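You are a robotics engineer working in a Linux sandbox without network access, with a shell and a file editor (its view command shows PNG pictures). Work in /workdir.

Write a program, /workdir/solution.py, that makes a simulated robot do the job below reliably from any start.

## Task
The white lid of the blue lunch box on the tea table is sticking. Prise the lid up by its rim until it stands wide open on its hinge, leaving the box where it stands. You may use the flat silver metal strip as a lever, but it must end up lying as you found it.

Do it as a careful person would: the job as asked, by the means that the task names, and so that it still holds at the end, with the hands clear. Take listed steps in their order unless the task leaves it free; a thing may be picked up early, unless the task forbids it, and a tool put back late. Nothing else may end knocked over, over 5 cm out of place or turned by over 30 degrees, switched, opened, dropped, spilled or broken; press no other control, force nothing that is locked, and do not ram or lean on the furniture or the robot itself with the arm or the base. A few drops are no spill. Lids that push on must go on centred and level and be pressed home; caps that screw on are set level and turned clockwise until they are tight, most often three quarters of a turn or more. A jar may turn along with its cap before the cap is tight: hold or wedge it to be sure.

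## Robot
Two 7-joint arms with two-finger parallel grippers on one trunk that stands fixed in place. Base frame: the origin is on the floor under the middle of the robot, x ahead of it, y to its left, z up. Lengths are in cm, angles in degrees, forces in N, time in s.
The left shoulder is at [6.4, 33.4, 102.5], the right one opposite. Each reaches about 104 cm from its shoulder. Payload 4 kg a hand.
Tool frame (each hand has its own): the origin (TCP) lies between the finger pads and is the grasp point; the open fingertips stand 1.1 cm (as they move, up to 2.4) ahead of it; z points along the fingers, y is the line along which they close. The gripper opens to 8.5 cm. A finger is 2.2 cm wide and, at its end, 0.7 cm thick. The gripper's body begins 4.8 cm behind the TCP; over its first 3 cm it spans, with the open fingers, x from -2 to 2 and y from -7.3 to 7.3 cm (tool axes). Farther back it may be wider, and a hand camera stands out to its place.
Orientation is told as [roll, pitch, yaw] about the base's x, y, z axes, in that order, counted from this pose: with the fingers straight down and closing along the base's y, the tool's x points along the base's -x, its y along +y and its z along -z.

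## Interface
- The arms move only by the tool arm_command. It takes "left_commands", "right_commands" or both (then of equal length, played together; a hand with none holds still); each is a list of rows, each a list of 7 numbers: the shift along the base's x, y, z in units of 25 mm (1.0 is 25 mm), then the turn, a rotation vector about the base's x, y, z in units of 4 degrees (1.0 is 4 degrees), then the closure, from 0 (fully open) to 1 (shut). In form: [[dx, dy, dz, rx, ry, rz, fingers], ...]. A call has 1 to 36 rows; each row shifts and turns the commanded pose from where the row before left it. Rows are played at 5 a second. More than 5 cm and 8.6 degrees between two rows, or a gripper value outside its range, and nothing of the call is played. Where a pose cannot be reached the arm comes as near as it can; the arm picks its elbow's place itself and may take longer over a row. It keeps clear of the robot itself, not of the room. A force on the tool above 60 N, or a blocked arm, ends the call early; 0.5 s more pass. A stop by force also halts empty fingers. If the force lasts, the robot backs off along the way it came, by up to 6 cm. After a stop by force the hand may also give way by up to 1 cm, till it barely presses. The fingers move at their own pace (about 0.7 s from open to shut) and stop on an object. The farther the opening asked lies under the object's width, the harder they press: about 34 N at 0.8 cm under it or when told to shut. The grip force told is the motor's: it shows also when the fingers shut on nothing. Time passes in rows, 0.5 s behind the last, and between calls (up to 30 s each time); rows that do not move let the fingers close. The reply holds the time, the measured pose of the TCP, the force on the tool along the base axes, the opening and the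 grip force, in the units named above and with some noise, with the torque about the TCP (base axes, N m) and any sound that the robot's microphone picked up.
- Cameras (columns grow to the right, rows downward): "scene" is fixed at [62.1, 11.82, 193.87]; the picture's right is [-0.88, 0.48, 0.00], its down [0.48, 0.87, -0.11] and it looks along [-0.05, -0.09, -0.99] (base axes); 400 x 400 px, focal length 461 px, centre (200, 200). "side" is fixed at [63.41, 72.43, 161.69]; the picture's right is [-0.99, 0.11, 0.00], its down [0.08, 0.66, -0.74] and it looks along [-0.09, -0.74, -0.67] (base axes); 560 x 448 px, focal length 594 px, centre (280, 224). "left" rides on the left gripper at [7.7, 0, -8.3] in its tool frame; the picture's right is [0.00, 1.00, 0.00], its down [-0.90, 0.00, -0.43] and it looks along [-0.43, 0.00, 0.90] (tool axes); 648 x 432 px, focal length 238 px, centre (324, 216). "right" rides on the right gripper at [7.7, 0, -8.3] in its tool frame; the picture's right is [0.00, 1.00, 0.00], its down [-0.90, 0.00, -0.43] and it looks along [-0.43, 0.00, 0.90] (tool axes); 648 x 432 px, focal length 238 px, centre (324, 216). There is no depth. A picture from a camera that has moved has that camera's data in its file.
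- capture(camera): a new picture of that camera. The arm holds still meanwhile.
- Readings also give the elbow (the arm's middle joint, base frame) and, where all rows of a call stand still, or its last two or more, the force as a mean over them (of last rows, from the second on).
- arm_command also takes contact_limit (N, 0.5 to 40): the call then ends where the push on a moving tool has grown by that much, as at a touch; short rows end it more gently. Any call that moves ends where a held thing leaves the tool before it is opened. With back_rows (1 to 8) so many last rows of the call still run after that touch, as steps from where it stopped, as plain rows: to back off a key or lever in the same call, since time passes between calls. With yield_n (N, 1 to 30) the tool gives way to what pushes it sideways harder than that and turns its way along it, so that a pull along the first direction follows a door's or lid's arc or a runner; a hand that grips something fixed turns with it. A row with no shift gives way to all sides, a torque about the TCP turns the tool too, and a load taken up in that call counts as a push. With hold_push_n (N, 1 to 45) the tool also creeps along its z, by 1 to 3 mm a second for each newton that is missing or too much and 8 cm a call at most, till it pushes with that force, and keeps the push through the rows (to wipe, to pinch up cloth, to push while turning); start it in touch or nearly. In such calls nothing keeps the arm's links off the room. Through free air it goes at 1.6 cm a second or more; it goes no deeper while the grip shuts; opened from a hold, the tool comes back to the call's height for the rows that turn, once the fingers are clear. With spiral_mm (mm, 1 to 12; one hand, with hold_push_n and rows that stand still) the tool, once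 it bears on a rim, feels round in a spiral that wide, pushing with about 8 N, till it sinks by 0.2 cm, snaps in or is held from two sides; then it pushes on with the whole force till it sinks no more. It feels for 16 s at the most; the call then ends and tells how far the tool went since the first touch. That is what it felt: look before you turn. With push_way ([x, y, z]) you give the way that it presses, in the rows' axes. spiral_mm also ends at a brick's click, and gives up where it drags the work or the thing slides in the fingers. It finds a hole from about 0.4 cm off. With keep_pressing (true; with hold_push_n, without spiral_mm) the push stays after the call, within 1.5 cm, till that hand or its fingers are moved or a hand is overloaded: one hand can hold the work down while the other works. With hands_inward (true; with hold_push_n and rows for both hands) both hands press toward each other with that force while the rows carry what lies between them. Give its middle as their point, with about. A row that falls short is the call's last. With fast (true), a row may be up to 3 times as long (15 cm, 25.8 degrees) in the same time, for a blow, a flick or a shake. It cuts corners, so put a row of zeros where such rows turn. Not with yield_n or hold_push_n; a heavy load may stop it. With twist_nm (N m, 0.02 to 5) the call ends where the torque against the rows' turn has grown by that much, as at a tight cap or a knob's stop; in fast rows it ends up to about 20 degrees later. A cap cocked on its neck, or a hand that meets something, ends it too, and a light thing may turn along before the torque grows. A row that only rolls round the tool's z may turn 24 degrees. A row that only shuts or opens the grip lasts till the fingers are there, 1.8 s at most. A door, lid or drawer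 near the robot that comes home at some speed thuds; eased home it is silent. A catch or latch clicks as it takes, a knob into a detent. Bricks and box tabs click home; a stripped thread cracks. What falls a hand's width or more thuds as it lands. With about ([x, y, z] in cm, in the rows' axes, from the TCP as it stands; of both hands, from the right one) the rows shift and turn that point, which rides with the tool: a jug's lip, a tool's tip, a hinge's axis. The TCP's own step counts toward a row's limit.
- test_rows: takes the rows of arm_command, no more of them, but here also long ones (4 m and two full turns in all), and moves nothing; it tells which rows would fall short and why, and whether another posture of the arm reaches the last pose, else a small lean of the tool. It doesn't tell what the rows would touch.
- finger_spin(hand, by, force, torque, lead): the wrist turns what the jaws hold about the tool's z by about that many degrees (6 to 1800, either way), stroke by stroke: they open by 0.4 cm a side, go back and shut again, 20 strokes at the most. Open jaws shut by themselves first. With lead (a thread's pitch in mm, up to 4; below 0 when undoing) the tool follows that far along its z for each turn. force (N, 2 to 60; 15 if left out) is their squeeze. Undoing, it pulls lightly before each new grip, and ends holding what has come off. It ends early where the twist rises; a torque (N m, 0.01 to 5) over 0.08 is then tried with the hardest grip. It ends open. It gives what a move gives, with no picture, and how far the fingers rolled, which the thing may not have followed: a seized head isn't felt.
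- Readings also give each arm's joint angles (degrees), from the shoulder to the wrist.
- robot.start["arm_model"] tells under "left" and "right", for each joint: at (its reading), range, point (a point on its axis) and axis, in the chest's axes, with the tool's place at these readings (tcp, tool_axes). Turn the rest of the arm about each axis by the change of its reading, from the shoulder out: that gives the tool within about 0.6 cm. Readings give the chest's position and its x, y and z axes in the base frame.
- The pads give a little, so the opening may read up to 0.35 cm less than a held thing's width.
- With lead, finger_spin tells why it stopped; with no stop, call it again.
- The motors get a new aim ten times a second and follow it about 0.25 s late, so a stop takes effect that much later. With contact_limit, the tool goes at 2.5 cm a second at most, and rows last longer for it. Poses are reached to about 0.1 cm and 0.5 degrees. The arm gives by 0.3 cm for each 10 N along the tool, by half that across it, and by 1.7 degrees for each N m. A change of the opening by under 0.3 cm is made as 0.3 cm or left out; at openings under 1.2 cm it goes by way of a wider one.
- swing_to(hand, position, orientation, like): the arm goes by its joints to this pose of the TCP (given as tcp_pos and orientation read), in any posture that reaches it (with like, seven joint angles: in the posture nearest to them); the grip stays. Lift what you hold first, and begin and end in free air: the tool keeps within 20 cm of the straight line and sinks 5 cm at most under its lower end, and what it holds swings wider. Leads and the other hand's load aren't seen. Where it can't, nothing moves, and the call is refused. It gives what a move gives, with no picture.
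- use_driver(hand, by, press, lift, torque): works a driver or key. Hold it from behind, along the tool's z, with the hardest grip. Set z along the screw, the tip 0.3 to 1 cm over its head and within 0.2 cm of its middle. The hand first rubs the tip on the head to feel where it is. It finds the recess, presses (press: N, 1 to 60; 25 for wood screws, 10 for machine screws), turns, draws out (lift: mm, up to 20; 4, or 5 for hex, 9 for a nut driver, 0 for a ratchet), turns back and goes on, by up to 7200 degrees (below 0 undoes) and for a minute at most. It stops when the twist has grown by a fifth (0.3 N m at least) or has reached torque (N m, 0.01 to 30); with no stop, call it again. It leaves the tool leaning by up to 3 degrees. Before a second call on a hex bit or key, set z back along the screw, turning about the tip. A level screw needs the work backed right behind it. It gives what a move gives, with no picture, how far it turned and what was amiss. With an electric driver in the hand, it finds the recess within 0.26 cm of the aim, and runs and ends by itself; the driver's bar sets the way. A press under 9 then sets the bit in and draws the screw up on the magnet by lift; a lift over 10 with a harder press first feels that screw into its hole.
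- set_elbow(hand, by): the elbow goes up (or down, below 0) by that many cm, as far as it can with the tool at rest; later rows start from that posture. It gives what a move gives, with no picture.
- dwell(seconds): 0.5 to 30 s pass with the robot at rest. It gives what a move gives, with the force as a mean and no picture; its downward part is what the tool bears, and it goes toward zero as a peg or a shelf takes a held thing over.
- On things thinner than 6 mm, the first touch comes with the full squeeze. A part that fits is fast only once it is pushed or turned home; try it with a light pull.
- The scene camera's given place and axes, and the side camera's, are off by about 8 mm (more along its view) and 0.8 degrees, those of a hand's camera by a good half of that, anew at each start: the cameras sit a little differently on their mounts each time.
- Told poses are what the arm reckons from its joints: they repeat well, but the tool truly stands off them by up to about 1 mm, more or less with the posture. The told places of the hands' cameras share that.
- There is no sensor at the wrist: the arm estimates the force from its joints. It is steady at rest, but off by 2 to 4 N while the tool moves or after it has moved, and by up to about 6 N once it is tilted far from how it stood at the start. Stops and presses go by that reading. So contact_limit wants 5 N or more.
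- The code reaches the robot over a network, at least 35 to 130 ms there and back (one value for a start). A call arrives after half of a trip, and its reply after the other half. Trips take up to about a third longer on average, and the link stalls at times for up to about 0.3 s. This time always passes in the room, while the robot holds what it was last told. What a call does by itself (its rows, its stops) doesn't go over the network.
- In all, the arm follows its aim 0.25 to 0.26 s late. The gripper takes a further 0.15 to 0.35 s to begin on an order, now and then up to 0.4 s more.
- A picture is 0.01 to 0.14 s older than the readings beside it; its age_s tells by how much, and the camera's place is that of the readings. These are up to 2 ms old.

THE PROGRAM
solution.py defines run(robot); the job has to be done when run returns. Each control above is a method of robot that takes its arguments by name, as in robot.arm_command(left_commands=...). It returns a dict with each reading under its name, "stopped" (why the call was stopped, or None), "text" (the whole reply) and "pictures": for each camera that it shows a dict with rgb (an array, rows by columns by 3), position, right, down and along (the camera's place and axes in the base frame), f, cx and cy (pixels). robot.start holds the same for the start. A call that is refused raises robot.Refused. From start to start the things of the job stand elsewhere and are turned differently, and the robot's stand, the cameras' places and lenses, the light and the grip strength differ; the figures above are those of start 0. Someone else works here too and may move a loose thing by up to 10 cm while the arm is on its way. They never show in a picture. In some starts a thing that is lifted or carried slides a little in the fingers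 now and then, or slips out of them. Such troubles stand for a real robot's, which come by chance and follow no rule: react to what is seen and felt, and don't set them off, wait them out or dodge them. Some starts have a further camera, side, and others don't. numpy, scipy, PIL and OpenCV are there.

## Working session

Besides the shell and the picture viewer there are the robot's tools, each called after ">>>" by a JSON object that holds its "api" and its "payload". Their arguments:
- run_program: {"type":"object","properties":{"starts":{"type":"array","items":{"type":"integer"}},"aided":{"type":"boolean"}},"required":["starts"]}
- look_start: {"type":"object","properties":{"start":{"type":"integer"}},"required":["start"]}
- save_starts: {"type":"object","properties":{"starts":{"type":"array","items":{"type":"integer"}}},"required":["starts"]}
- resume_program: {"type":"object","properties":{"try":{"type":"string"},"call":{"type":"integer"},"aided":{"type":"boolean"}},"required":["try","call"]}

Start 0 reads:
t: 0.0
left_tcp_pos: [31.72, 20.16, 121.21]
left_orientation: [-0.1, 0.0, -0.1]
left_ft_force: [0.0, 0.0, 0.0]
left_wrist_torque: [0.0, 0.0, 0.0]
left_finger_gap: 8.52
left_grip_force: 0.1
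left_joint angles: [42.3, -2.9, 14.9, 78.8, 0.7, 104.0, 152.8]
left_elbow: [4.89, 34.79, 144.51]
right_tcp_pos: [35.32, -13.04, 120.74]
right_orientation: [0.0, -0.1, 0.0]
right_ft_force: [0.0, 0.0, 0.0]
right_wrist_torque: [0.0, 0.0, 0.0]
right_finger_gap: 8.52
right_grip_force: 0.1
right_joint angles: [30.8, 6.8, -3.8, 69.6, 0.5, 103.6, 145.5]
right_elbow: [10.5, -30.89, 144.29]
chest position: [-0.01, 0.0, 102.46]
chest axes: [[1.0, 0.0, 0.0], [0.0, 1.0, 0.0], [0.0, 0.0, 1.0]]
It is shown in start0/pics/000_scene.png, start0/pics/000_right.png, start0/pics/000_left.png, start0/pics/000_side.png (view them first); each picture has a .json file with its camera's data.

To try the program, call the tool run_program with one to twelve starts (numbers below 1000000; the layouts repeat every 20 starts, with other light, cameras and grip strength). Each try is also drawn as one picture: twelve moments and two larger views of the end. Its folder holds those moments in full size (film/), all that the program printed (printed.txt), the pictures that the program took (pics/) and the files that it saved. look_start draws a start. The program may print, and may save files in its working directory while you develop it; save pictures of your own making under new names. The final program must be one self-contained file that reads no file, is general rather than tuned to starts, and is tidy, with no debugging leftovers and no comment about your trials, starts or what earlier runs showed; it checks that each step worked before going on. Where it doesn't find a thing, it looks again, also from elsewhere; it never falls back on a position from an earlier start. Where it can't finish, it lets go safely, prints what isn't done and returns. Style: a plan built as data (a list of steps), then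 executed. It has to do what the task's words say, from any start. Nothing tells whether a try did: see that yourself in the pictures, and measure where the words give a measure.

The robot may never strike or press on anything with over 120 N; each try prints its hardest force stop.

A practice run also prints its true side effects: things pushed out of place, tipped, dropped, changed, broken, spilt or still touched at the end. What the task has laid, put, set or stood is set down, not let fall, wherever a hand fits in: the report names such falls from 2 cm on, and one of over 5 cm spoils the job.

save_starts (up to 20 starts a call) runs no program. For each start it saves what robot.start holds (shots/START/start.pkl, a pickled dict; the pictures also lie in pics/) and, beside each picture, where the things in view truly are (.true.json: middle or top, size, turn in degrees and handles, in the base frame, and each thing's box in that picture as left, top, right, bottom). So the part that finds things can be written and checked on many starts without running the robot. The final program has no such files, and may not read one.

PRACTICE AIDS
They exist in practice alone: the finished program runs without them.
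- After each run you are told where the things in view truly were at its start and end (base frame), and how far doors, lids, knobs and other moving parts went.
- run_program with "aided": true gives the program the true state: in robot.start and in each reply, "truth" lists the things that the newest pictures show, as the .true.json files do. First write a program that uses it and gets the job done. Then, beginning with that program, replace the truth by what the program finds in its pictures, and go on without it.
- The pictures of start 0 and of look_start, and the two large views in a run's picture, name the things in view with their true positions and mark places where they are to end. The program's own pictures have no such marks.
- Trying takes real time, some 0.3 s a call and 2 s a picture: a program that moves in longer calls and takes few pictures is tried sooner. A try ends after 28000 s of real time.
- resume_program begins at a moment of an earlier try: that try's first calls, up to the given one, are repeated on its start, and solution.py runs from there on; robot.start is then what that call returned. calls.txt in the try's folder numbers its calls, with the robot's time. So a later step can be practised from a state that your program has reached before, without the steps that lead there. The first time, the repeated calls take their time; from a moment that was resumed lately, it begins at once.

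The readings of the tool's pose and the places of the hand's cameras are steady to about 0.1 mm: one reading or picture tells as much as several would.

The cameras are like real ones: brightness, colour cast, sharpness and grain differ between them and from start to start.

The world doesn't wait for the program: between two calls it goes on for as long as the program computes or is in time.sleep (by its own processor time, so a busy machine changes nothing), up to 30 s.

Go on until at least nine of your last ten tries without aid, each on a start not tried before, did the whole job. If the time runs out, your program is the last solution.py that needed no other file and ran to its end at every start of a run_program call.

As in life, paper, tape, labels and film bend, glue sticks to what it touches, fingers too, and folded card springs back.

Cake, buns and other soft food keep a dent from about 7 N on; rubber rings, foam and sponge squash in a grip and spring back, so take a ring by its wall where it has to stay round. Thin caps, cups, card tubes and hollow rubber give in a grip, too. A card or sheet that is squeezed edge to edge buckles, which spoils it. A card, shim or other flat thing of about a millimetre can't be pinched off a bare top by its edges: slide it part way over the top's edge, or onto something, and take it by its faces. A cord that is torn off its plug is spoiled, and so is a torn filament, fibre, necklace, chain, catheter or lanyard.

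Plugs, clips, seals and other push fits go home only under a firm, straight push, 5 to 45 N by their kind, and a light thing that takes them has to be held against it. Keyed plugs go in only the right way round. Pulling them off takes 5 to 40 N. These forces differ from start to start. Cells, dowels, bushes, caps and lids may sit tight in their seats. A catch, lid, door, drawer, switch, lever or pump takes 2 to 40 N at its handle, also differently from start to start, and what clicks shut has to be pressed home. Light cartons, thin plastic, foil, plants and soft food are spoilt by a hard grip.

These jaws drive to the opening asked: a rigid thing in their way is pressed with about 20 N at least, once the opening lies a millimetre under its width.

```bash
cd /workdir; ls -laR . | head -50; cat start0/pics/*.json
```

```text
.:
total 16
drwxr-xr-x  4 agent agent 4096 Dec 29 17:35 .
drwxr-xr-x 22 root  root  4096 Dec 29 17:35 ..
drwxr-xr-x  2 agent agent 4096 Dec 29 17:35 pics
drwxr-xr-x  3 agent agent 4096 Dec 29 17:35 start0

./pics:
total 8
drwxr-xr-x 2 agent agent 4096 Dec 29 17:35 .
drwxr-xr-x 4 agent agent 4096 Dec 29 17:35 ..

./start0:
total 12
drwxr-xr-x 3 agent agent 4096 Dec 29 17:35 .
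drwxr-xr-x 4 agent agent 4096 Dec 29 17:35 ..
drwxr-xr-x 2 agent agent 4096 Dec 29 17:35 pics

./start0/pics:
total 1352
drwxr-xr-x 2 agent agent   4096 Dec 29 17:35 .
drwxr-xr-x 3 agent agent   4096 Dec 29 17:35 ..
-rw-r--r-- 1 agent agent    194 Jan  1  1970 000_left.json
-rw-r--r-- 1 agent agent 395930 Jan  1  1970 000_left.png
-rw-r--r-- 1 agent agent    189 Jan  1  1970 000_right.json
-rw-r--r-- 1 agent agent 389955 Jan  1  1970 000_right.png
-rw-r--r-- 1 agent agent    193 Jan  1  1970 000_scene.json
-rw-r--r-- 1 agent agent 246643 Jan  1  1970 000_scene.png
-rw-r--r-- 1 agent agent    196 Jan  1  1970 000_side.json
-rw-r--r-- 1 agent agent 316981 Jan  1  1970 000_side.png
{"position": [24.1, 20.28, 129.55], "right": [0.0012, 1.0, -0.0014], "down": [0.9027, -0.0004, 0.4302], "along": [0.4302, -0.0018, -0.9027], "f": 238.4, "cx": 324.0, "cy": 216.0, "age_s": 0.019}{"position": [27.66, -13.08, 129.08], "right": [-0.0001, 1.0, 0.0001], "down": [0.9024, -0.0, 0.4308], "along": [0.4308, 0.0, -0.9024], "f": 238.4, "cx": 324.0, "cy": 216.0, "age_s": 0.015}{"position": [62.1, 11.82, 193.87], "right": [-0.875, 0.4842, 0.0], "down": [0.4815, 0.8701, -0.1055], "along": [-0.0511, -0.0923, -0.9944], "f": 461.4, "cx": 200.0, "cy": 200.0, "age_s": 0.03}{"position": [63.41, 72.43, 161.69], "right": [-0.9934, 0.1145, 0.0], "down": [0.0765, 0.6632, -0.7446], "along": [-0.0853, -0.7397, -0.6676], "f": 594.1, "cx": 280.0, "cy": 224.0, "age_s": 0.048}
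```

View /workdir/start0/pics/000_scene.png

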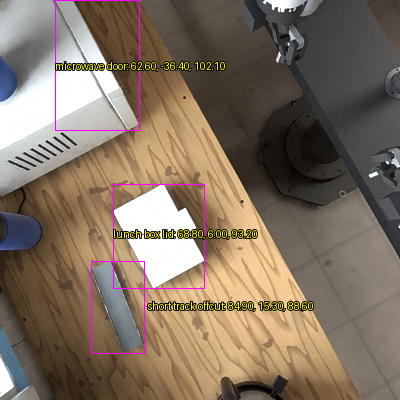

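View /workdir/start0/pics/000_right.png

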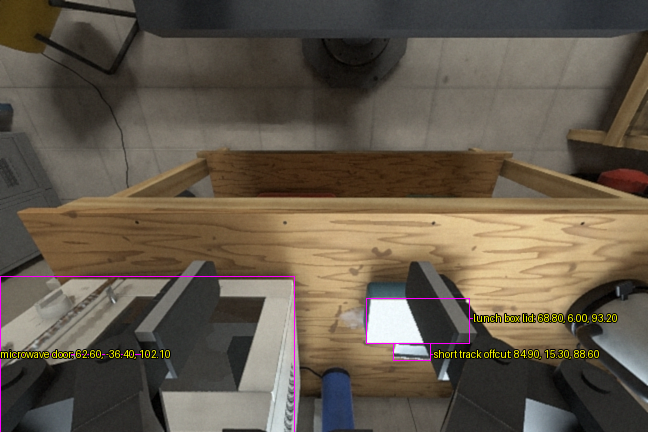

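View /workdir/start0/pics/000_left.png

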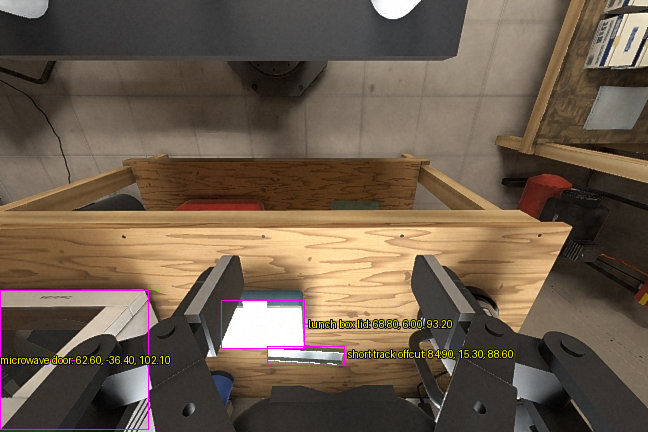

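View /workdir/start0/pics/000_side.png

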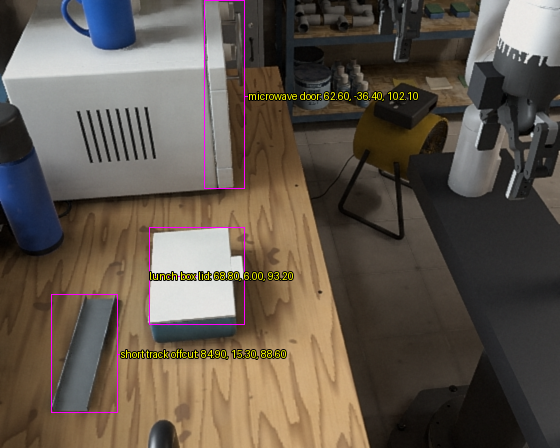

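>>> {"api": "save_starts", "payload": {"starts": [0,1,2,3,4,5,6,7,8,9,10,11,12,13,14,15,16,17,18,19]}}

```text
shots/0: start.pkl, pics/000_scene.true.json, pics/000_right.true.json, pics/000_left.true.json, pics/000_side.true.json
shots/1: start.pkl, pics/000_scene.true.json, pics/000_right.true.json, pics/000_left.true.json, pics/000_side.true.json
shots/2: start.pkl, pics/000_scene.true.json, pics/000_right.true.json, pics/000_left.true.json, pics/000_side.true.json
shots/3: start.pkl, pics/000_scene.true.json, pics/000_right.true.json, pics/000_left.true.json, pics/000_side.true.json
shots/4: start.pkl, pics/000_scene.true.json, pics/000_right.true.json, pics/000_left.true.json, pics/000_side.true.json
shots/5: start.pkl, pics/000_scene.true.json, pics/000_right.true.json, pics/000_left.true.json, pics/000_side.true.json
shots/6: start.pkl, pics/000_scene.true.json, pics/000_right.true.json, pics/000_left.true.json, pics/000_side.true.json
shots/7: start.pkl, pics/000_scene.true.json, pics/000_right.true.json, pics/000_left.true.json, pics/000_side.true.json
shots/8: start.pkl, pics/000_scene.true.json, pics/000_right.true.json, pics/000_left.true.json, pics/000_side.true.json
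shots/9: start.pkl, pics/000_scene.true.json, pics/000_right.true.json, pics/000_left.true.json, pics/000_side.true.json
shots/10: start.pkl, pics/000_scene.true.json, pics/000_right.true.json, pics/000_left.true.json, pics/000_side.true.json
shots/11: start.pkl, pics/000_scene.true.json, pics/000_right.true.json, pics/000_left.true.json, pics/000_side.true.json
shots/12: start.pkl, pics/000_scene.true.json, pics/000_right.true.json, pics/000_left.true.json, pics/000_side.true.json
shots/13: start.pkl, pics/000_scene.true.json, pics/000_right.true.json, pics/000_left.true.json, pics/000_side.true.json
shots/14: start.pkl, pics/000_scene.true.json, pics/000_right.true.json, pics/000_left.true.json, pics/000_side.true.json
shots/15: start.pkl, pics/000_scene.true.json, pics/000_right.true.json, pics/000_left.true.json, pics/000_side.true.json
shots/16: start.pkl, pics/000_scene.true.json, pics/000_right.true.json, pics/000_left.true.json, pics/000_side.true.json
shots/17: start.pkl, pics/000_scene.true.json, pics/000_right.true.json, pics/000_left.true.json, pics/000_side.true.json
shots/18: start.pkl, pics/000_scene.true.json, pics/000_right.true.json, pics/000_left.true.json, pics/000_side.true.json
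shots/19: start.pkl, pics/000_scene.true.json, pics/000_right.true.json, pics/000_left.true.json, pics/000_side.true.json
```

```bash
cd /workdir; ls -R shots/0; for f in shots/0/pics/*.true.json; do echo $f; cat $f; echo; done; python -c "
import pickle
d=pickle.load(open('shots/0/start.pkl','rb'))
for k,v in d.items():
    if k=='pictures':
        for c,p in v.items(): print(c,{a:(b if a!='rgb' else b.shape) for a,b in p.items()})
    else: print(k,repr(v))
"; nproc; free -g; python --version; pip list 2>/dev/null
```

```text
shots/0:
pics
start.pkl

shots/0/pics:
000_left.json
000_left.png
000_left.true.json
000_right.json
000_right.png
000_right.true.json
000_scene.json
000_scene.png
000_scene.true.json
000_side.json
000_side.png
000_side.true.json
shots/0/pics/000_left.true.json
{"time_s": 0.0, "things": [{"name": "lunch box lid", "centre": [68.8, 6.0, 93.2], "handles": [[61.8, 6.0, 93.2]], "moves": "turns", "axis": [0.0, 1.0, 0.0], "pivot": [75.4, 6.0, 92.8], "now": -0.0, "shut_open": [0.0, 120.0], "box": [221, 300, 304, 348]}, {"name": "short track offcut", "centre": [84.9, 15.3, 88.6], "size": [20.0, 4.8, 1.2], "yaw": 84.0, "tilt": 0, "foot_top_z": [88.0, 89.2], "box": [267, 346, 344, 365]}, {"name": "microwave door", "centre": [62.6, -36.4, 102.1], "handles": [[57.4, -50.9, 102.1]], "moves": "turns", "axis": [0.0, 0.0, -1.0], "pivot": [61.2, -19.2, 101.5], "now": 0.0, "shut_open": [0.0, 100.0], "box": [0, 290, 148, 429]}]}
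shots/0/pics/000_right.true.json
{"time_s": 0.0, "things": [{"name": "lunch box lid", "centre": [68.8, 6.0, 93.2], "handles": [[61.8, 6.0, 93.2]], "moves": "turns", "axis": [0.0, 1.0, 0.0], "pivot": [75.4, 6.0, 92.8], "now": -0.0, "shut_open": [0.0, 120.0], "box": [366, 298, 469, 343]}, {"name": "short track offcut", "centre": [84.9, 15.3, 88.6], "size": [20.0, 4.8, 1.2], "yaw": 84.0, "tilt": 0, "foot_top_z": [88.0, 89.2], "box": [393, 343, 430, 360]}, {"name": "microwave door", "centre": [62.6, -36.4, 102.1], "handles": [[57.4, -50.9, 102.1]], "moves": "turns", "axis": [0.0, 0.0, -1.0], "pivot": [61.2, -19.2, 101.5], "now": 0.0, "shut_open": [0.0, 100.0], "box": [0, 276, 294, 432]}]}
shots/0/pics/000_scene.true.json
{"time_s": 0.0, "things": [{"name": "lunch box lid", "centre": [68.8, 6.0, 93.2], "handles": [[61.8, 6.0, 93.2]], "moves": "turns", "axis": [0.0, 1.0, 0.0], "pivot": [75.4, 6.0, 92.8], "now": -0.0, "shut_open": [0.0, 120.0], "box": [113, 184, 204, 288]}, {"name": "short track offcut", "centre": [84.9, 15.3, 88.6], "size": [20.0, 4.8, 1.2], "yaw": 84.0, "tilt": 0, "foot_top_z": [88.0, 89.2], "box": [91, 261, 144, 353]}, {"name": "microwave door", "centre": [62.6, -36.4, 102.1], "handles": [[57.4, -50.9, 102.1]], "moves": "turns", "axis": [0.0, 0.0, -1.0], "pivot": [61.2, -19.2, 101.5], "now": 0.0, "shut_open": [0.0, 100.0], "box": [55, 0, 139, 130]}]}
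shots/0/pics/000_side.true.json
{"time_s": 0.0, "things": [{"name": "lunch box lid", "centre": [68.8, 6.0, 93.2], "handles": [[61.8, 6.0, 93.2]], "moves": "turns", "axis": [0.0, 1.0, 0.0], "pivot": [75.4, 6.0, 92.8], "now": -0.0, "shut_open": [0.0, 120.0], "box": [149, 227, 244, 324]}, {"name": "short track offcut", "centre": [84.9, 15.3, 88.6], "size": [20.0, 4.8, 1.2], "yaw": 84.0, "tilt": 0, "foot_top_z": [88.0, 89.2], "box": [51, 294, 117, 412]}, {"name": "microwave door", "centre": [62.6, -36.4, 102.1], "handles": [[57.4, -50.9, 102.1]], "moves": "turns", "axis": [0.0, 0.0, -1.0], "pivot": [61.2, -19.2, 101.5], "now": 0.0, "shut_open": [0.0, 100.0], "box": [204, 0, 244, 188]}]}
stopped None
text 't: 0.0\nleft_tcp_pos: [31.72, 20.16, 121.21]\nleft_orientation: [-0.1, 0.0, -0.1]\nleft_ft_force: [0.0, 0.0, 0.0]\nleft_wrist_torque: [0.0, 0.0, 0.0]\nleft_finger_gap: 8.52\nleft_grip_force: 0.1\nleft_joint angles: [42.3, -2.9, 14.9, 78.8, 0.7, 104.0, 152.8]\nleft_elbow: [4.89, 34.79, 144.51]\nright_tcp_pos: [35.32, -13.04, 120.74]\nright_orientation: [0.0, -0.1, 0.0]\nright_ft_force: [0.0, 0.0, 0.0]\nright_wrist_torque: [0.0, 0.0, 0.0]\nright_finger_gap: 8.52\nright_grip_force: 0.1\nright_joint angles: [30.8, 6.8, -3.8, 69.6, 0.5, 103.6, 145.5]\nright_elbow: [10.5, -30.89, 144.29]\nchest position: [-0.01, 0.0, 102.46]\nchest axes: [[1.0, 0.0, 0.0], [0.0, 1.0, 0.0], [0.0, 0.0, 1.0]]'
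t 0.0
left_tcp_pos [31.72, 20.16, 121.21]
left_orientation [-0.1, 0.0, -0.1]
left_ft_force [0.0, 0.0, 0.0]
left_wrist_torque [0.0, 0.0, 0.0]
left_finger_gap 8.52
left_grip_force 0.1
left_joint angles [42.3, -2.9, 14.9, 78.8, 0.7, 104.0, 152.8]
left_elbow [4.89, 34.79, 144.51]
right_tcp_pos [35.32, -13.04, 120.74]
right_orientation [0.0, -0.1, 0.0]
right_ft_force [0.0, 0.0, 0.0]
right_wrist_torque [0.0, 0.0, 0.0]
right_finger_gap 8.52
right_grip_force 0.1
right_joint angles [30.8, 6.8, -3.8, 69.6, 0.5, 103.6, 145.5]
right_elbow [10.5, -30.89, 144.29]
chest position [-0.01, 0.0, 102.46]
chest axes [[1.0, 0.0, 0.0], [0.0, 1.0, 0.0], [0.0, 0.0, 1.0]]
scene {'position': array([ 62.1 ,  11.82, 193.87]), 'right': array([-0.875 ,  0.4842,  0.    ]), 'down': array([ 0.4815,  0.8701, -0.1055]), 'along': array([-0.0511, -0.0923, -0.9944]), 'f': 461.4, 'cx': 200.0, 'cy': 200.0, 'age_s': 0.03, 'rgb': (400, 400, 3)}
right {'position': array([ 27.66, -13.08, 129.08]), 'right': array([-1.e-04,  1.e+00,  1.e-04]), 'down': array([ 0.9024, -0.    ,  0.4308]), 'along': array([ 0.4308,  0.    , -0.9024]), 'f': 238.4, 'cx': 324.0, 'cy': 216.0, 'age_s': 0.015, 'rgb': (432, 648, 3)}
left {'position': array([ 24.1 ,  20.28, 129.55]), 'right': array([ 0.0012,  1.    , -0.0014]), 'down': array([ 9.027e-01, -4.000e-04,  4.302e-01]), 'along': array([ 0.4302, -0.0018, -0.9027]), 'f': 238.4, 'cx': 324.0, 'cy': 216.0, 'age_s': 0.019, 'rgb': (432, 648, 3)}
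side {'position': array([ 63.41,  72.43, 161.69]), 'right': array([-0.9934,  0.1145,  0.    ]), 'down': array([ 0.0765,  0.6632, -0.7446]), 'along': array([-0.0853, -0.7397, -0.6676]), 'f': 594.1, 'cx': 280.0, 'cy': 224.0, 'age_s': 0.048, 'rgb': (448, 560, 3)}
arm_model {'left': {'at': [42.29, -2.95, 14.87, 78.8, 0.73, 104.0, 152.79], 'range': [[-175.0, 175.0], [-126.0, 126.0], [-175.0, 175.0], [2.0, 145.0], [-175.0, 175.0], [-117.0, 117.0], [-175.0, 175.0]], 'point': [[6.0, 33.0, -12.84], [6.36, 33.4, 0.0], [5.99, 34.6, 21.01], [4.9, 34.76, 42.03], [22.58, 24.94, 47.1], [31.71, 20.21, 49.67], [31.71, 20.18, 32.92]], 'axis': [[0.0, 0.0, -1.0], [0.6728, 0.7398, 0.0], [-0.0381, 0.0346, 0.9987], [0.4608, 0.8874, -0.0132], [0.8624, -0.4442, 0.2427], [0.4581, 0.8889, -0.0008], [0.0005, -0.0011, -1.0]], 'slides': [False, False, False, False, False, False, False], 'tcp': [31.71, 20.16, 18.72], 'tool_axes': [[-1.0, 0.001, -0.0005], [0.001, 1.0, -0.0011], [0.0005, -0.0011, -1.0]]}, 'right': {'at': [30.84, 6.79, -3.85, 69.6, 0.49, 103.57, 145.47], 'range': [[-175.0, 175.0], [-126.0, 126.0], [-175.0, 175.0], [2.0, 145.0], [-175.0, 175.0], [-117.0, 117.0], [-175.0, 175.0]], 'point': [[6.0, -33.0, -12.84], [6.28, -33.46, 0.0], [8.74, -32.73, 20.89], [10.51, -30.93, 41.79], [26.83, -18.92, 46.7], [35.3, -13.07, 49.2], [35.31, -13.05, 32.45]], 'axis': [[0.0, 0.0, 1.0], [-0.5127, 0.8586, 0.0], [-0.1015, -0.0606, -0.993], [-0.5687, 0.8225, 0.0079], [-0.8004, -0.5512, -0.2356], [-0.5671, 0.8237, -0.0004], [-0.001, -0.0002, 1.0]], 'slides': [False, False, False, False, False, False, False], 'tcp': [35.32, -13.05, 18.25], 'tool_axes': [[-1.0, -0.0004, -0.001], [-0.0004, 1.0, 0.0002], [0.001, 0.0002, -1.0]]}}
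2
               total        used        free      shared  buff/cache   available
Mem:               3           0           3           0           0           3
Swap:              0           0           0
Python 3.13.15
```

```bash
cd /workdir; mkdir -p dev; cat > dev/summ.py <<'E'
import pickle,json,glob,numpy as np
from PIL import Image
for s in range(20):
    d=pickle.load(open(f'shots/{s}/start.pkl','rb'))
    T={}
    for f in glob.glob(f'shots/{s}/pics/*.true.json'):
        for t in json.load(open(f))['things']: T[t['name']]=t
    print(s,list(d['pictures']),d['left_tcp_pos'],d['right_tcp_pos'],d['chest position'], d['pictures']['scene']['position'], d['pictures']['scene']['f'])
    for n,t in T.items():
        print('   ',{k:v for k,v in t.items() if k not in('box','moves')})
for cam,(w,h) in {'scene':(400,400),'side':(560,448)}.items():
  for part in range(2):
    im=Image.new('RGB',(w*4,h*3))
    for i,s in enumerate(range(part*10,part*10+10)):
        im.paste(Image.open(f'shots/{s}/pics/000_{cam}.png'),((i%4)*w,(i//4)*h))
    im.save(f'dev/m_{cam}{part}.png')
E
python dev/summ.py
```

```text
0 ['scene', 'right', 'left', 'side'] [31.72, 20.16, 121.21] [35.32, -13.04, 120.74] [-0.01, 0.0, 102.46] [ 62.1   11.82 193.87] 461.4
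    {'name': 'lunch box lid', 'centre': [68.8, 6.0, 93.2], 'handles': [[61.8, 6.0, 93.2]], 'axis': [0.0, 1.0, 0.0], 'pivot': [75.4, 6.0, 92.8], 'now': -0.0, 'shut_open': [0.0, 120.0]}
    {'name': 'short track offcut', 'centre': [84.9, 15.3, 88.6], 'size': [20.0, 4.8, 1.2], 'yaw': 84.0, 'tilt': 0, 'foot_top_z': [88.0, 89.2]}
    {'name': 'microwave door', 'centre': [62.6, -36.4, 102.1], 'handles': [[57.4, -50.9, 102.1]], 'axis': [0.0, 0.0, -1.0], 'pivot': [61.2, -19.2, 101.5], 'now': 0.0, 'shut_open': [0.0, 100.0]}
1 ['scene', 'right', 'left', 'side'] [35.46, 12.58, 120.19] [33.93, -16.21, 122.02] [-0.03, -0.01, 102.48] [ 87.96  11.34 185.8 ] 467.1
    {'name': 'lunch box lid', 'centre': [78.8, 1.0, 93.2], 'handles': [[71.8, 1.0, 93.2]], 'axis': [0.0, 1.0, 0.0], 'pivot': [85.4, 1.0, 92.8], 'now': -0.0, 'shut_open': [0.0, 120.0]}
    {'name': 'short track offcut', 'centre': [68.8, 22.9, 88.6], 'size': [20.0, 4.8, 1.2], 'yaw': 62.0, 'tilt': 0, 'foot_top_z': [88.0, 89.2]}
2 ['scene', 'right', 'left', 'side'] [40.11, 22.5, 117.58] [33.78, -16.63, 122.39] [0.0, 0.02, 102.48] [ 77.98  -0.85 201.09] 369.0
    {'name': 'lunch box lid', 'centre': [73.8, 1.0, 93.2], 'handles': [[66.8, 1.0, 93.2]], 'axis': [0.0, 1.0, 0.0], 'pivot': [80.4, 1.0, 92.8], 'now': -0.0, 'shut_open': [0.0, 120.0]}
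    {'name': 'short track offcut', 'centre': [94.7, 32.0, 88.6], 'size': [20.0, 4.8, 1.2], 'yaw': 104.0, 'tilt': 0, 'foot_top_z': [88.0, 89.2]}
    {'name': 'kettle switch', 'centre': [66.1, 41.3, 91.8], 'handles': [[65.7, 41.0, 92.2]], 'axis': [0.5, -0.87, 0.0], 'pivot': [69.5, 43.2, 91.8], 'now': 0.0, 'shut_open': [0.0, 14.0]}
    {'name': 'kettle lid', 'centre': [75.9, 46.5, 109.5], 'handles': [[75.8, 48.1, 111.8]], 'axis': [1.0, 0.0, 0.0], 'pivot': [75.8, 40.6, 109.5], 'now': -0.0, 'shut_open': [0.0, 82.0]}
3 ['scene', 'right', 'left', 'side'] [35.75, 11.51, 117.54] [33.81, -16.55, 117.52] [-0.0, 0.02, 102.48] [ 85.63  15.59 186.44] 415.1
    {'name': 'lunch box lid', 'centre': [73.8, -4.0, 93.2], 'handles': [[66.8, -4.0, 93.2]], 'axis': [0.0, 1.0, 0.0], 'pivot': [80.4, -4.0, 92.8], 'now': -0.0, 'shut_open': [0.0, 120.0]}
    {'name': 'short track offcut', 'centre': [75.1, 14.8, 88.6], 'size': [20.0, 4.8, 1.2], 'yaw': -162.0, 'tilt': 0, 'foot_top_z': [88.0, 89.2]}
4 ['scene', 'right', 'left', 'side'] [33.52, 17.01, 117.45] [33.37, -17.36, 117.49] [-0.01, 0.0, 102.48] [ 71.25  14.31 198.71] 406.2
    {'name': 'lunch box lid', 'centre': [73.8, 1.0, 93.2], 'handles': [[66.8, 1.0, 93.2]], 'axis': [0.0, 1.0, 0.0], 'pivot': [80.4, 1.0, 92.8], 'now': -0.0, 'shut_open': [0.0, 120.0]}
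    {'name': 'short track offcut', 'centre': [88.4, 26.5, 88.6], 'size': [20.0, 4.8, 1.2], 'yaw': 4.0, 'tilt': 0, 'foot_top_z': [88.0, 89.2]}
    {'name': 'microwave door', 'centre': [67.6, -41.4, 102.1], 'handles': [[62.4, -55.9, 102.1]], 'axis': [0.0, 0.0, -1.0], 'pivot': [66.2, -24.2, 101.5], 'now': 0.0, 'shut_open': [0.0, 100.0]}
5 ['scene', 'right', 'left', 'side'] [34.73, 14.58, 117.48] [40.1, -22.46, 117.54] [0.02, -0.01, 102.48] [ 85.98   6.19 202.31] 400.9
    {'name': 'lunch box lid', 'centre': [78.8, -4.0, 93.2], 'handles': [[71.8, -4.0, 93.2]], 'axis': [0.0, 1.0, 0.0], 'pivot': [85.4, -4.0, 92.8], 'now': -0.0, 'shut_open': [0.0, 120.0]}
    {'name': 'short track offcut', 'centre': [103.2, 21.8, 88.6], 'size': [20.0, 4.8, 1.2], 'yaw': 94.0, 'tilt': 0, 'foot_top_z': [88.0, 89.2]}
    {'name': 'microwave door', 'centre': [72.6, -46.4, 102.1], 'handles': [[67.4, -60.9, 102.1]], 'axis': [0.0, 0.0, -1.0], 'pivot': [71.2, -29.2, 101.5], 'now': 0.0, 'shut_open': [0.0, 100.0]}
6 ['scene', 'right', 'left', 'side'] [33.9, 16.15, 117.5] [33.48, -17.13, 120.6] [0.02, -0.01, 102.47] [ 86.13   7.72 184.2 ] 514.8
    {'name': 'lunch box lid', 'centre': [73.8, 1.0, 93.2], 'handles': [[66.8, 1.0, 93.2]], 'axis': [0.0, 1.0, 0.0], 'pivot': [80.4, 1.0, 92.8], 'now': -0.0, 'shut_open': [0.0, 120.0]}
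    {'name': 'short track offcut', 'centre': [62.4, 24.7, 88.6], 'size': [20.0, 4.8, 1.2], 'yaw': 145.0, 'tilt': 0, 'foot_top_z': [88.0, 89.2]}
7 ['scene', 'right', 'left', 'side'] [36.44, 9.48, 117.53] [32.89, -18.31, 120.14] [-0.0, 0.0, 102.49] [ 60.05  -3.53 183.57] 369.6
    {'name': 'lunch box lid', 'centre': [68.8, -4.0, 93.2], 'handles': [[61.8, -4.0, 93.2]], 'axis': [0.0, 1.0, 0.0], 'pivot': [75.4, -4.0, 92.8], 'now': -0.0, 'shut_open': [0.0, 120.0]}
    {'name': 'short track offcut', 'centre': [51.2, -3.6, 88.6], 'size': [20.0, 4.8, 1.2], 'yaw': 113.0, 'tilt': 0, 'foot_top_z': [88.0, 89.2]}
    {'name': 'kettle switch', 'centre': [61.1, 36.3, 91.8], 'handles': [[60.7, 36.0, 92.2]], 'axis': [0.5, -0.87, 0.0], 'pivot': [64.5, 38.2, 91.8], 'now': 0.0, 'shut_open': [0.0, 14.0]}
    {'name': 'microwave door', 'centre': [62.6, -46.4, 102.1], 'handles': [[57.4, -60.9, 102.1]], 'axis': [0.0, 0.0, -1.0], 'pivot': [61.2, -29.2, 101.5], 'now': 0.0, 'shut_open': [0.0, 100.0]}
8 ['scene', 'right', 'left', 'side'] [34.64, 14.69, 117.51] [35.59, -12.25, 120.47] [0.01, -0.01, 102.47] [ 82.6  -10.09 188.5 ] 506.1
    {'name': 'lunch box lid', 'centre': [68.8, 6.0, 93.2], 'handles': [[61.8, 6.0, 93.2]], 'axis': [0.0, 1.0, 0.0], 'pivot': [75.4, 6.0, 92.8], 'now': -0.0, 'shut_open': [0.0, 120.0]}
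    {'name': 'short track offcut', 'centre': [87.2, 9.5, 88.6], 'size': [20.0, 4.8, 1.2], 'yaw': -86.0, 'tilt': 0, 'foot_top_z': [88.0, 89.2]}
    {'name': 'microwave door', 'centre': [62.6, -36.4, 102.1], 'handles': [[57.4, -50.9, 102.1]], 'axis': [0.0, 0.0, -1.0], 'pivot': [61.2, -19.2, 101.5], 'now': 0.0, 'shut_open': [0.0, 100.0]}
9 ['scene', 'right', 'left', 'side'] [35.06, 13.6, 120.92] [35.79, -11.54, 117.47] [-0.01, 0.01, 102.48] [ 66.94  24.81 191.3 ] 450.1
    {'name': 'lunch box lid', 'centre': [73.8, 1.0, 93.2], 'handles': [[66.8, 1.0, 93.2]], 'axis': [0.0, 1.0, 0.0], 'pivot': [80.4, 1.0, 92.8], 'now': -0.0, 'shut_open': [0.0, 120.0]}
    {'name': 'short track offcut', 'centre': [75.8, 27.9, 88.6], 'size': [20.0, 4.8, 1.2], 'yaw': -1.0, 'tilt': 0, 'foot_top_z': [88.0, 89.2]}
10 ['scene', 'right', 'left', 'side'] [40.34, 22.02, 117.51] [34.21, -15.57, 117.51] [0.01, 0.01, 102.48] [ 83.11  -3.18 190.06] 456.4
    {'name': 'lunch box lid', 'centre': [73.8, 1.0, 93.2], 'handles': [[66.8, 1.0, 93.2]], 'axis': [0.0, 1.0, 0.0], 'pivot': [80.4, 1.0, 92.8], 'now': -0.0, 'shut_open': [0.0, 120.0]}
    {'name': 'short track offcut', 'centre': [74.6, 25.6, 88.6], 'size': [20.0, 4.8, 1.2], 'yaw': 129.0, 'tilt': 0, 'foot_top_z': [88.0, 89.2]}
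    {'name': 'kettle switch', 'centre': [66.1, 41.3, 91.8], 'handles': [[65.7, 41.0, 92.2]], 'axis': [0.5, -0.87, 0.0], 'pivot': [69.5, 43.2, 91.8], 'now': 0.0, 'shut_open': [0.0, 14.0]}
    {'name': 'kettle lid', 'centre': [75.9, 46.5, 109.5], 'handles': [[75.8, 48.1, 111.8]], 'axis': [1.0, 0.0, 0.0], 'pivot': [75.8, 40.6, 109.5], 'now': -0.0, 'shut_open': [0.0, 82.0]}
    {'name': 'microwave door', 'centre': [67.6, -41.4, 102.1], 'handles': [[62.4, -55.9, 102.1]], 'axis': [0.0, 0.0, -1.0], 'pivot': [66.2, -24.2, 101.5], 'now': 0.0, 'shut_open': [0.0, 100.0]}
11 ['scene', 'right', 'left', 'side'] [36.15, 10.46, 119.93] [35.06, -13.52, 117.55] [-0.01, -0.01, 102.48] [ 56.92  17.44 185.96] 398.8
    {'name': 'lunch box lid', 'centre': [73.8, -4.0, 93.2], 'handles': [[66.8, -4.0, 93.2]], 'axis': [0.0, 1.0, 0.0], 'pivot': [80.4, -4.0, 92.8], 'now': -0.0, 'shut_open': [0.0, 120.0]}
    {'name': 'short track offcut', 'centre': [64.0, 17.7, 88.6], 'size': [20.0, 4.8, 1.2], 'yaw': -150.0, 'tilt': 0, 'foot_top_z': [88.0, 89.2]}
12 ['scene', 'right', 'left', 'side'] [34.15, 15.76, 121.12] [33.78, -16.58, 117.52] [0.01, 0.01, 102.47] [ 84.14  -4.47 202.62] 433.2
    {'name': 'lunch box lid', 'centre': [73.8, 1.0, 93.2], 'handles': [[66.8, 1.0, 93.2]], 'axis': [0.0, 1.0, 0.0], 'pivot': [80.4, 1.0, 92.8], 'now': -0.0, 'shut_open': [0.0, 120.0]}
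    {'name': 'short track offcut', 'centre': [99.0, 32.4, 88.6], 'size': [20.0, 4.8, 1.2], 'yaw': -55.0, 'tilt': 0, 'foot_top_z': [88.0, 89.2]}
    {'name': 'microwave door', 'centre': [67.6, -41.4, 102.1], 'handles': [[62.4, -55.9, 102.1]], 'axis': [0.0, 0.0, -1.0], 'pivot': [66.2, -24.2, 101.5], 'now': 0.0, 'shut_open': [0.0, 100.0]}
13 ['scene', 'right', 'left', 'side'] [33.01, 18.02, 122.88] [34.06, -15.98, 117.53] [0.01, -0.0, 102.47] [ 69.22  13.46 189.24] 426.3
    {'name': 'lunch box lid', 'centre': [73.8, 1.0, 93.2], 'handles': [[66.8, 1.0, 93.2]], 'axis': [0.0, 1.0, 0.0], 'pivot': [80.4, 1.0, 92.8], 'now': -0.0, 'shut_open': [0.0, 120.0]}
    {'name': 'short track offcut', 'centre': [61.1, 31.0, 88.6], 'size': [20.0, 4.8, 1.2], 'yaw': 169.0, 'tilt': 0, 'foot_top_z': [88.0, 89.2]}
    {'name': 'microwave door', 'centre': [67.6, -41.4, 102.1], 'handles': [[62.4, -55.9, 102.1]], 'axis': [0.0, 0.0, -1.0], 'pivot': [66.2, -24.2, 101.5], 'now': 0.0, 'shut_open': [0.0, 100.0]}
14 ['scene', 'right', 'left', 'side'] [31.31, 20.74, 122.86] [35.44, -12.7, 121.19] [-0.0, 0.0, 102.48] [ 58.2   -6.11 197.03] 397.4
    {'name': 'lunch box lid', 'centre': [68.8, 6.0, 93.2], 'handles': [[61.8, 6.0, 93.2]], 'axis': [0.0, 1.0, 0.0], 'pivot': [75.4, 6.0, 92.8], 'now': -0.0, 'shut_open': [0.0, 120.0]}
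    {'name': 'short track offcut', 'centre': [95.1, 10.0, 88.6], 'size': [20.0, 4.8, 1.2], 'yaw': 26.0, 'tilt': 0, 'foot_top_z': [88.0, 89.2]}
    {'name': 'microwave door', 'centre': [62.6, -36.4, 102.1], 'handles': [[57.4, -50.9, 102.1]], 'axis': [0.0, 0.0, -1.0], 'pivot': [61.2, -19.2, 101.5], 'now': 0.0, 'shut_open': [0.0, 100.0]}
15 ['scene', 'right', 'left', 'side'] [33.35, 17.39, 117.55] [33.47, -17.19, 122.2] [-0.01, 0.0, 102.48] [ 68.75  -5.34 201.09] 457.1
    {'name': 'lunch box lid', 'centre': [68.8, 1.0, 93.2], 'handles': [[61.8, 1.0, 93.2]], 'axis': [0.0, 1.0, 0.0], 'pivot': [75.4, 1.0, 92.8], 'now': -0.0, 'shut_open': [0.0, 120.0]}
    {'name': 'short track offcut', 'centre': [92.4, 31.5, 88.6], 'size': [20.0, 4.8, 1.2], 'yaw': 8.0, 'tilt': 0, 'foot_top_z': [88.0, 89.2]}
    {'name': 'microwave door', 'centre': [62.6, -41.4, 102.1], 'handles': [[57.4, -55.9, 102.1]], 'axis': [0.0, 0.0, -1.0], 'pivot': [61.2, -24.2, 101.5], 'now': 0.0, 'shut_open': [0.0, 100.0]}
    {'name': 'kettle switch', 'centre': [61.1, 41.3, 91.8], 'handles': [[60.7, 41.0, 92.2]], 'axis': [0.5, -0.87, 0.0], 'pivot': [64.5, 43.2, 91.8], 'now': 0.0, 'shut_open': [0.0, 14.0]}
16 ['scene', 'right', 'left', 'side'] [34.29, 15.41, 117.52] [35.13, -13.55, 117.46] [0.01, 0.0, 102.49] [ 72.33  31.63 200.55] 370.3
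    {'name': 'lunch box lid', 'centre': [73.8, 1.0, 93.2], 'handles': [[66.8, 1.0, 93.2]], 'axis': [0.0, 1.0, 0.0], 'pivot': [80.4, 1.0, 92.8], 'now': -0.0, 'shut_open': [0.0, 120.0]}
    {'name': 'short track offcut', 'centre': [94.2, 31.9, 88.6], 'size': [20.0, 4.8, 1.2], 'yaw': 127.0, 'tilt': 0, 'foot_top_z': [88.0, 89.2]}
17 ['scene', 'right', 'left', 'side'] [35.38, 12.75, 117.51] [32.68, -18.57, 122.3] [0.0, -0.0, 102.47] [ 55.09  -2.15 189.62] 357.4
    {'name': 'lunch box lid', 'centre': [73.8, -4.0, 93.2], 'handles': [[66.8, -4.0, 93.2]], 'axis': [0.0, 1.0, 0.0], 'pivot': [80.4, -4.0, 92.8], 'now': -0.0, 'shut_open': [0.0, 120.0]}
    {'name': 'short track offcut', 'centre': [57.9, 20.3, 88.6], 'size': [20.0, 4.8, 1.2], 'yaw': -99.0, 'tilt': 0, 'foot_top_z': [88.0, 89.2]}
18 ['scene', 'right', 'left', 'side'] [33.11, 17.86, 120.98] [34.9, -14.16, 120.47] [0.02, 0.01, 102.47] [ 82.56  -2.45 182.15] 479.0
    {'name': 'lunch box lid', 'centre': [73.8, 1.0, 93.2], 'handles': [[66.8, 1.0, 93.2]], 'axis': [0.0, 1.0, 0.0], 'pivot': [80.4, 1.0, 92.8], 'now': -0.0, 'shut_open': [0.0, 120.0]}
    {'name': 'short track offcut', 'centre': [64.8, 16.3, 88.6], 'size': [20.0, 4.8, 1.2], 'yaw': -170.0, 'tilt': 0, 'foot_top_z': [88.0, 89.2]}
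19 ['scene', 'right', 'left', 'side'] [34.92, 14.01, 122.17] [34.67, -14.62, 117.52] [-0.01, -0.01, 102.49] [ 75.19   4.55 184.77] 495.4
    {'name': 'lunch box lid', 'centre': [73.8, -4.0, 93.2], 'handles': [[66.8, -4.0, 93.2]], 'axis': [0.0, 1.0, 0.0], 'pivot': [80.4, -4.0, 92.8], 'now': -0.0, 'shut_open': [0.0, 120.0]}
    {'name': 'short track offcut', 'centre': [62.5, 20.2, 88.6], 'size': [20.0, 4.8, 1.2], 'yaw': -18.0, 'tilt': 0, 'foot_top_z': [88.0, 89.2]}
```

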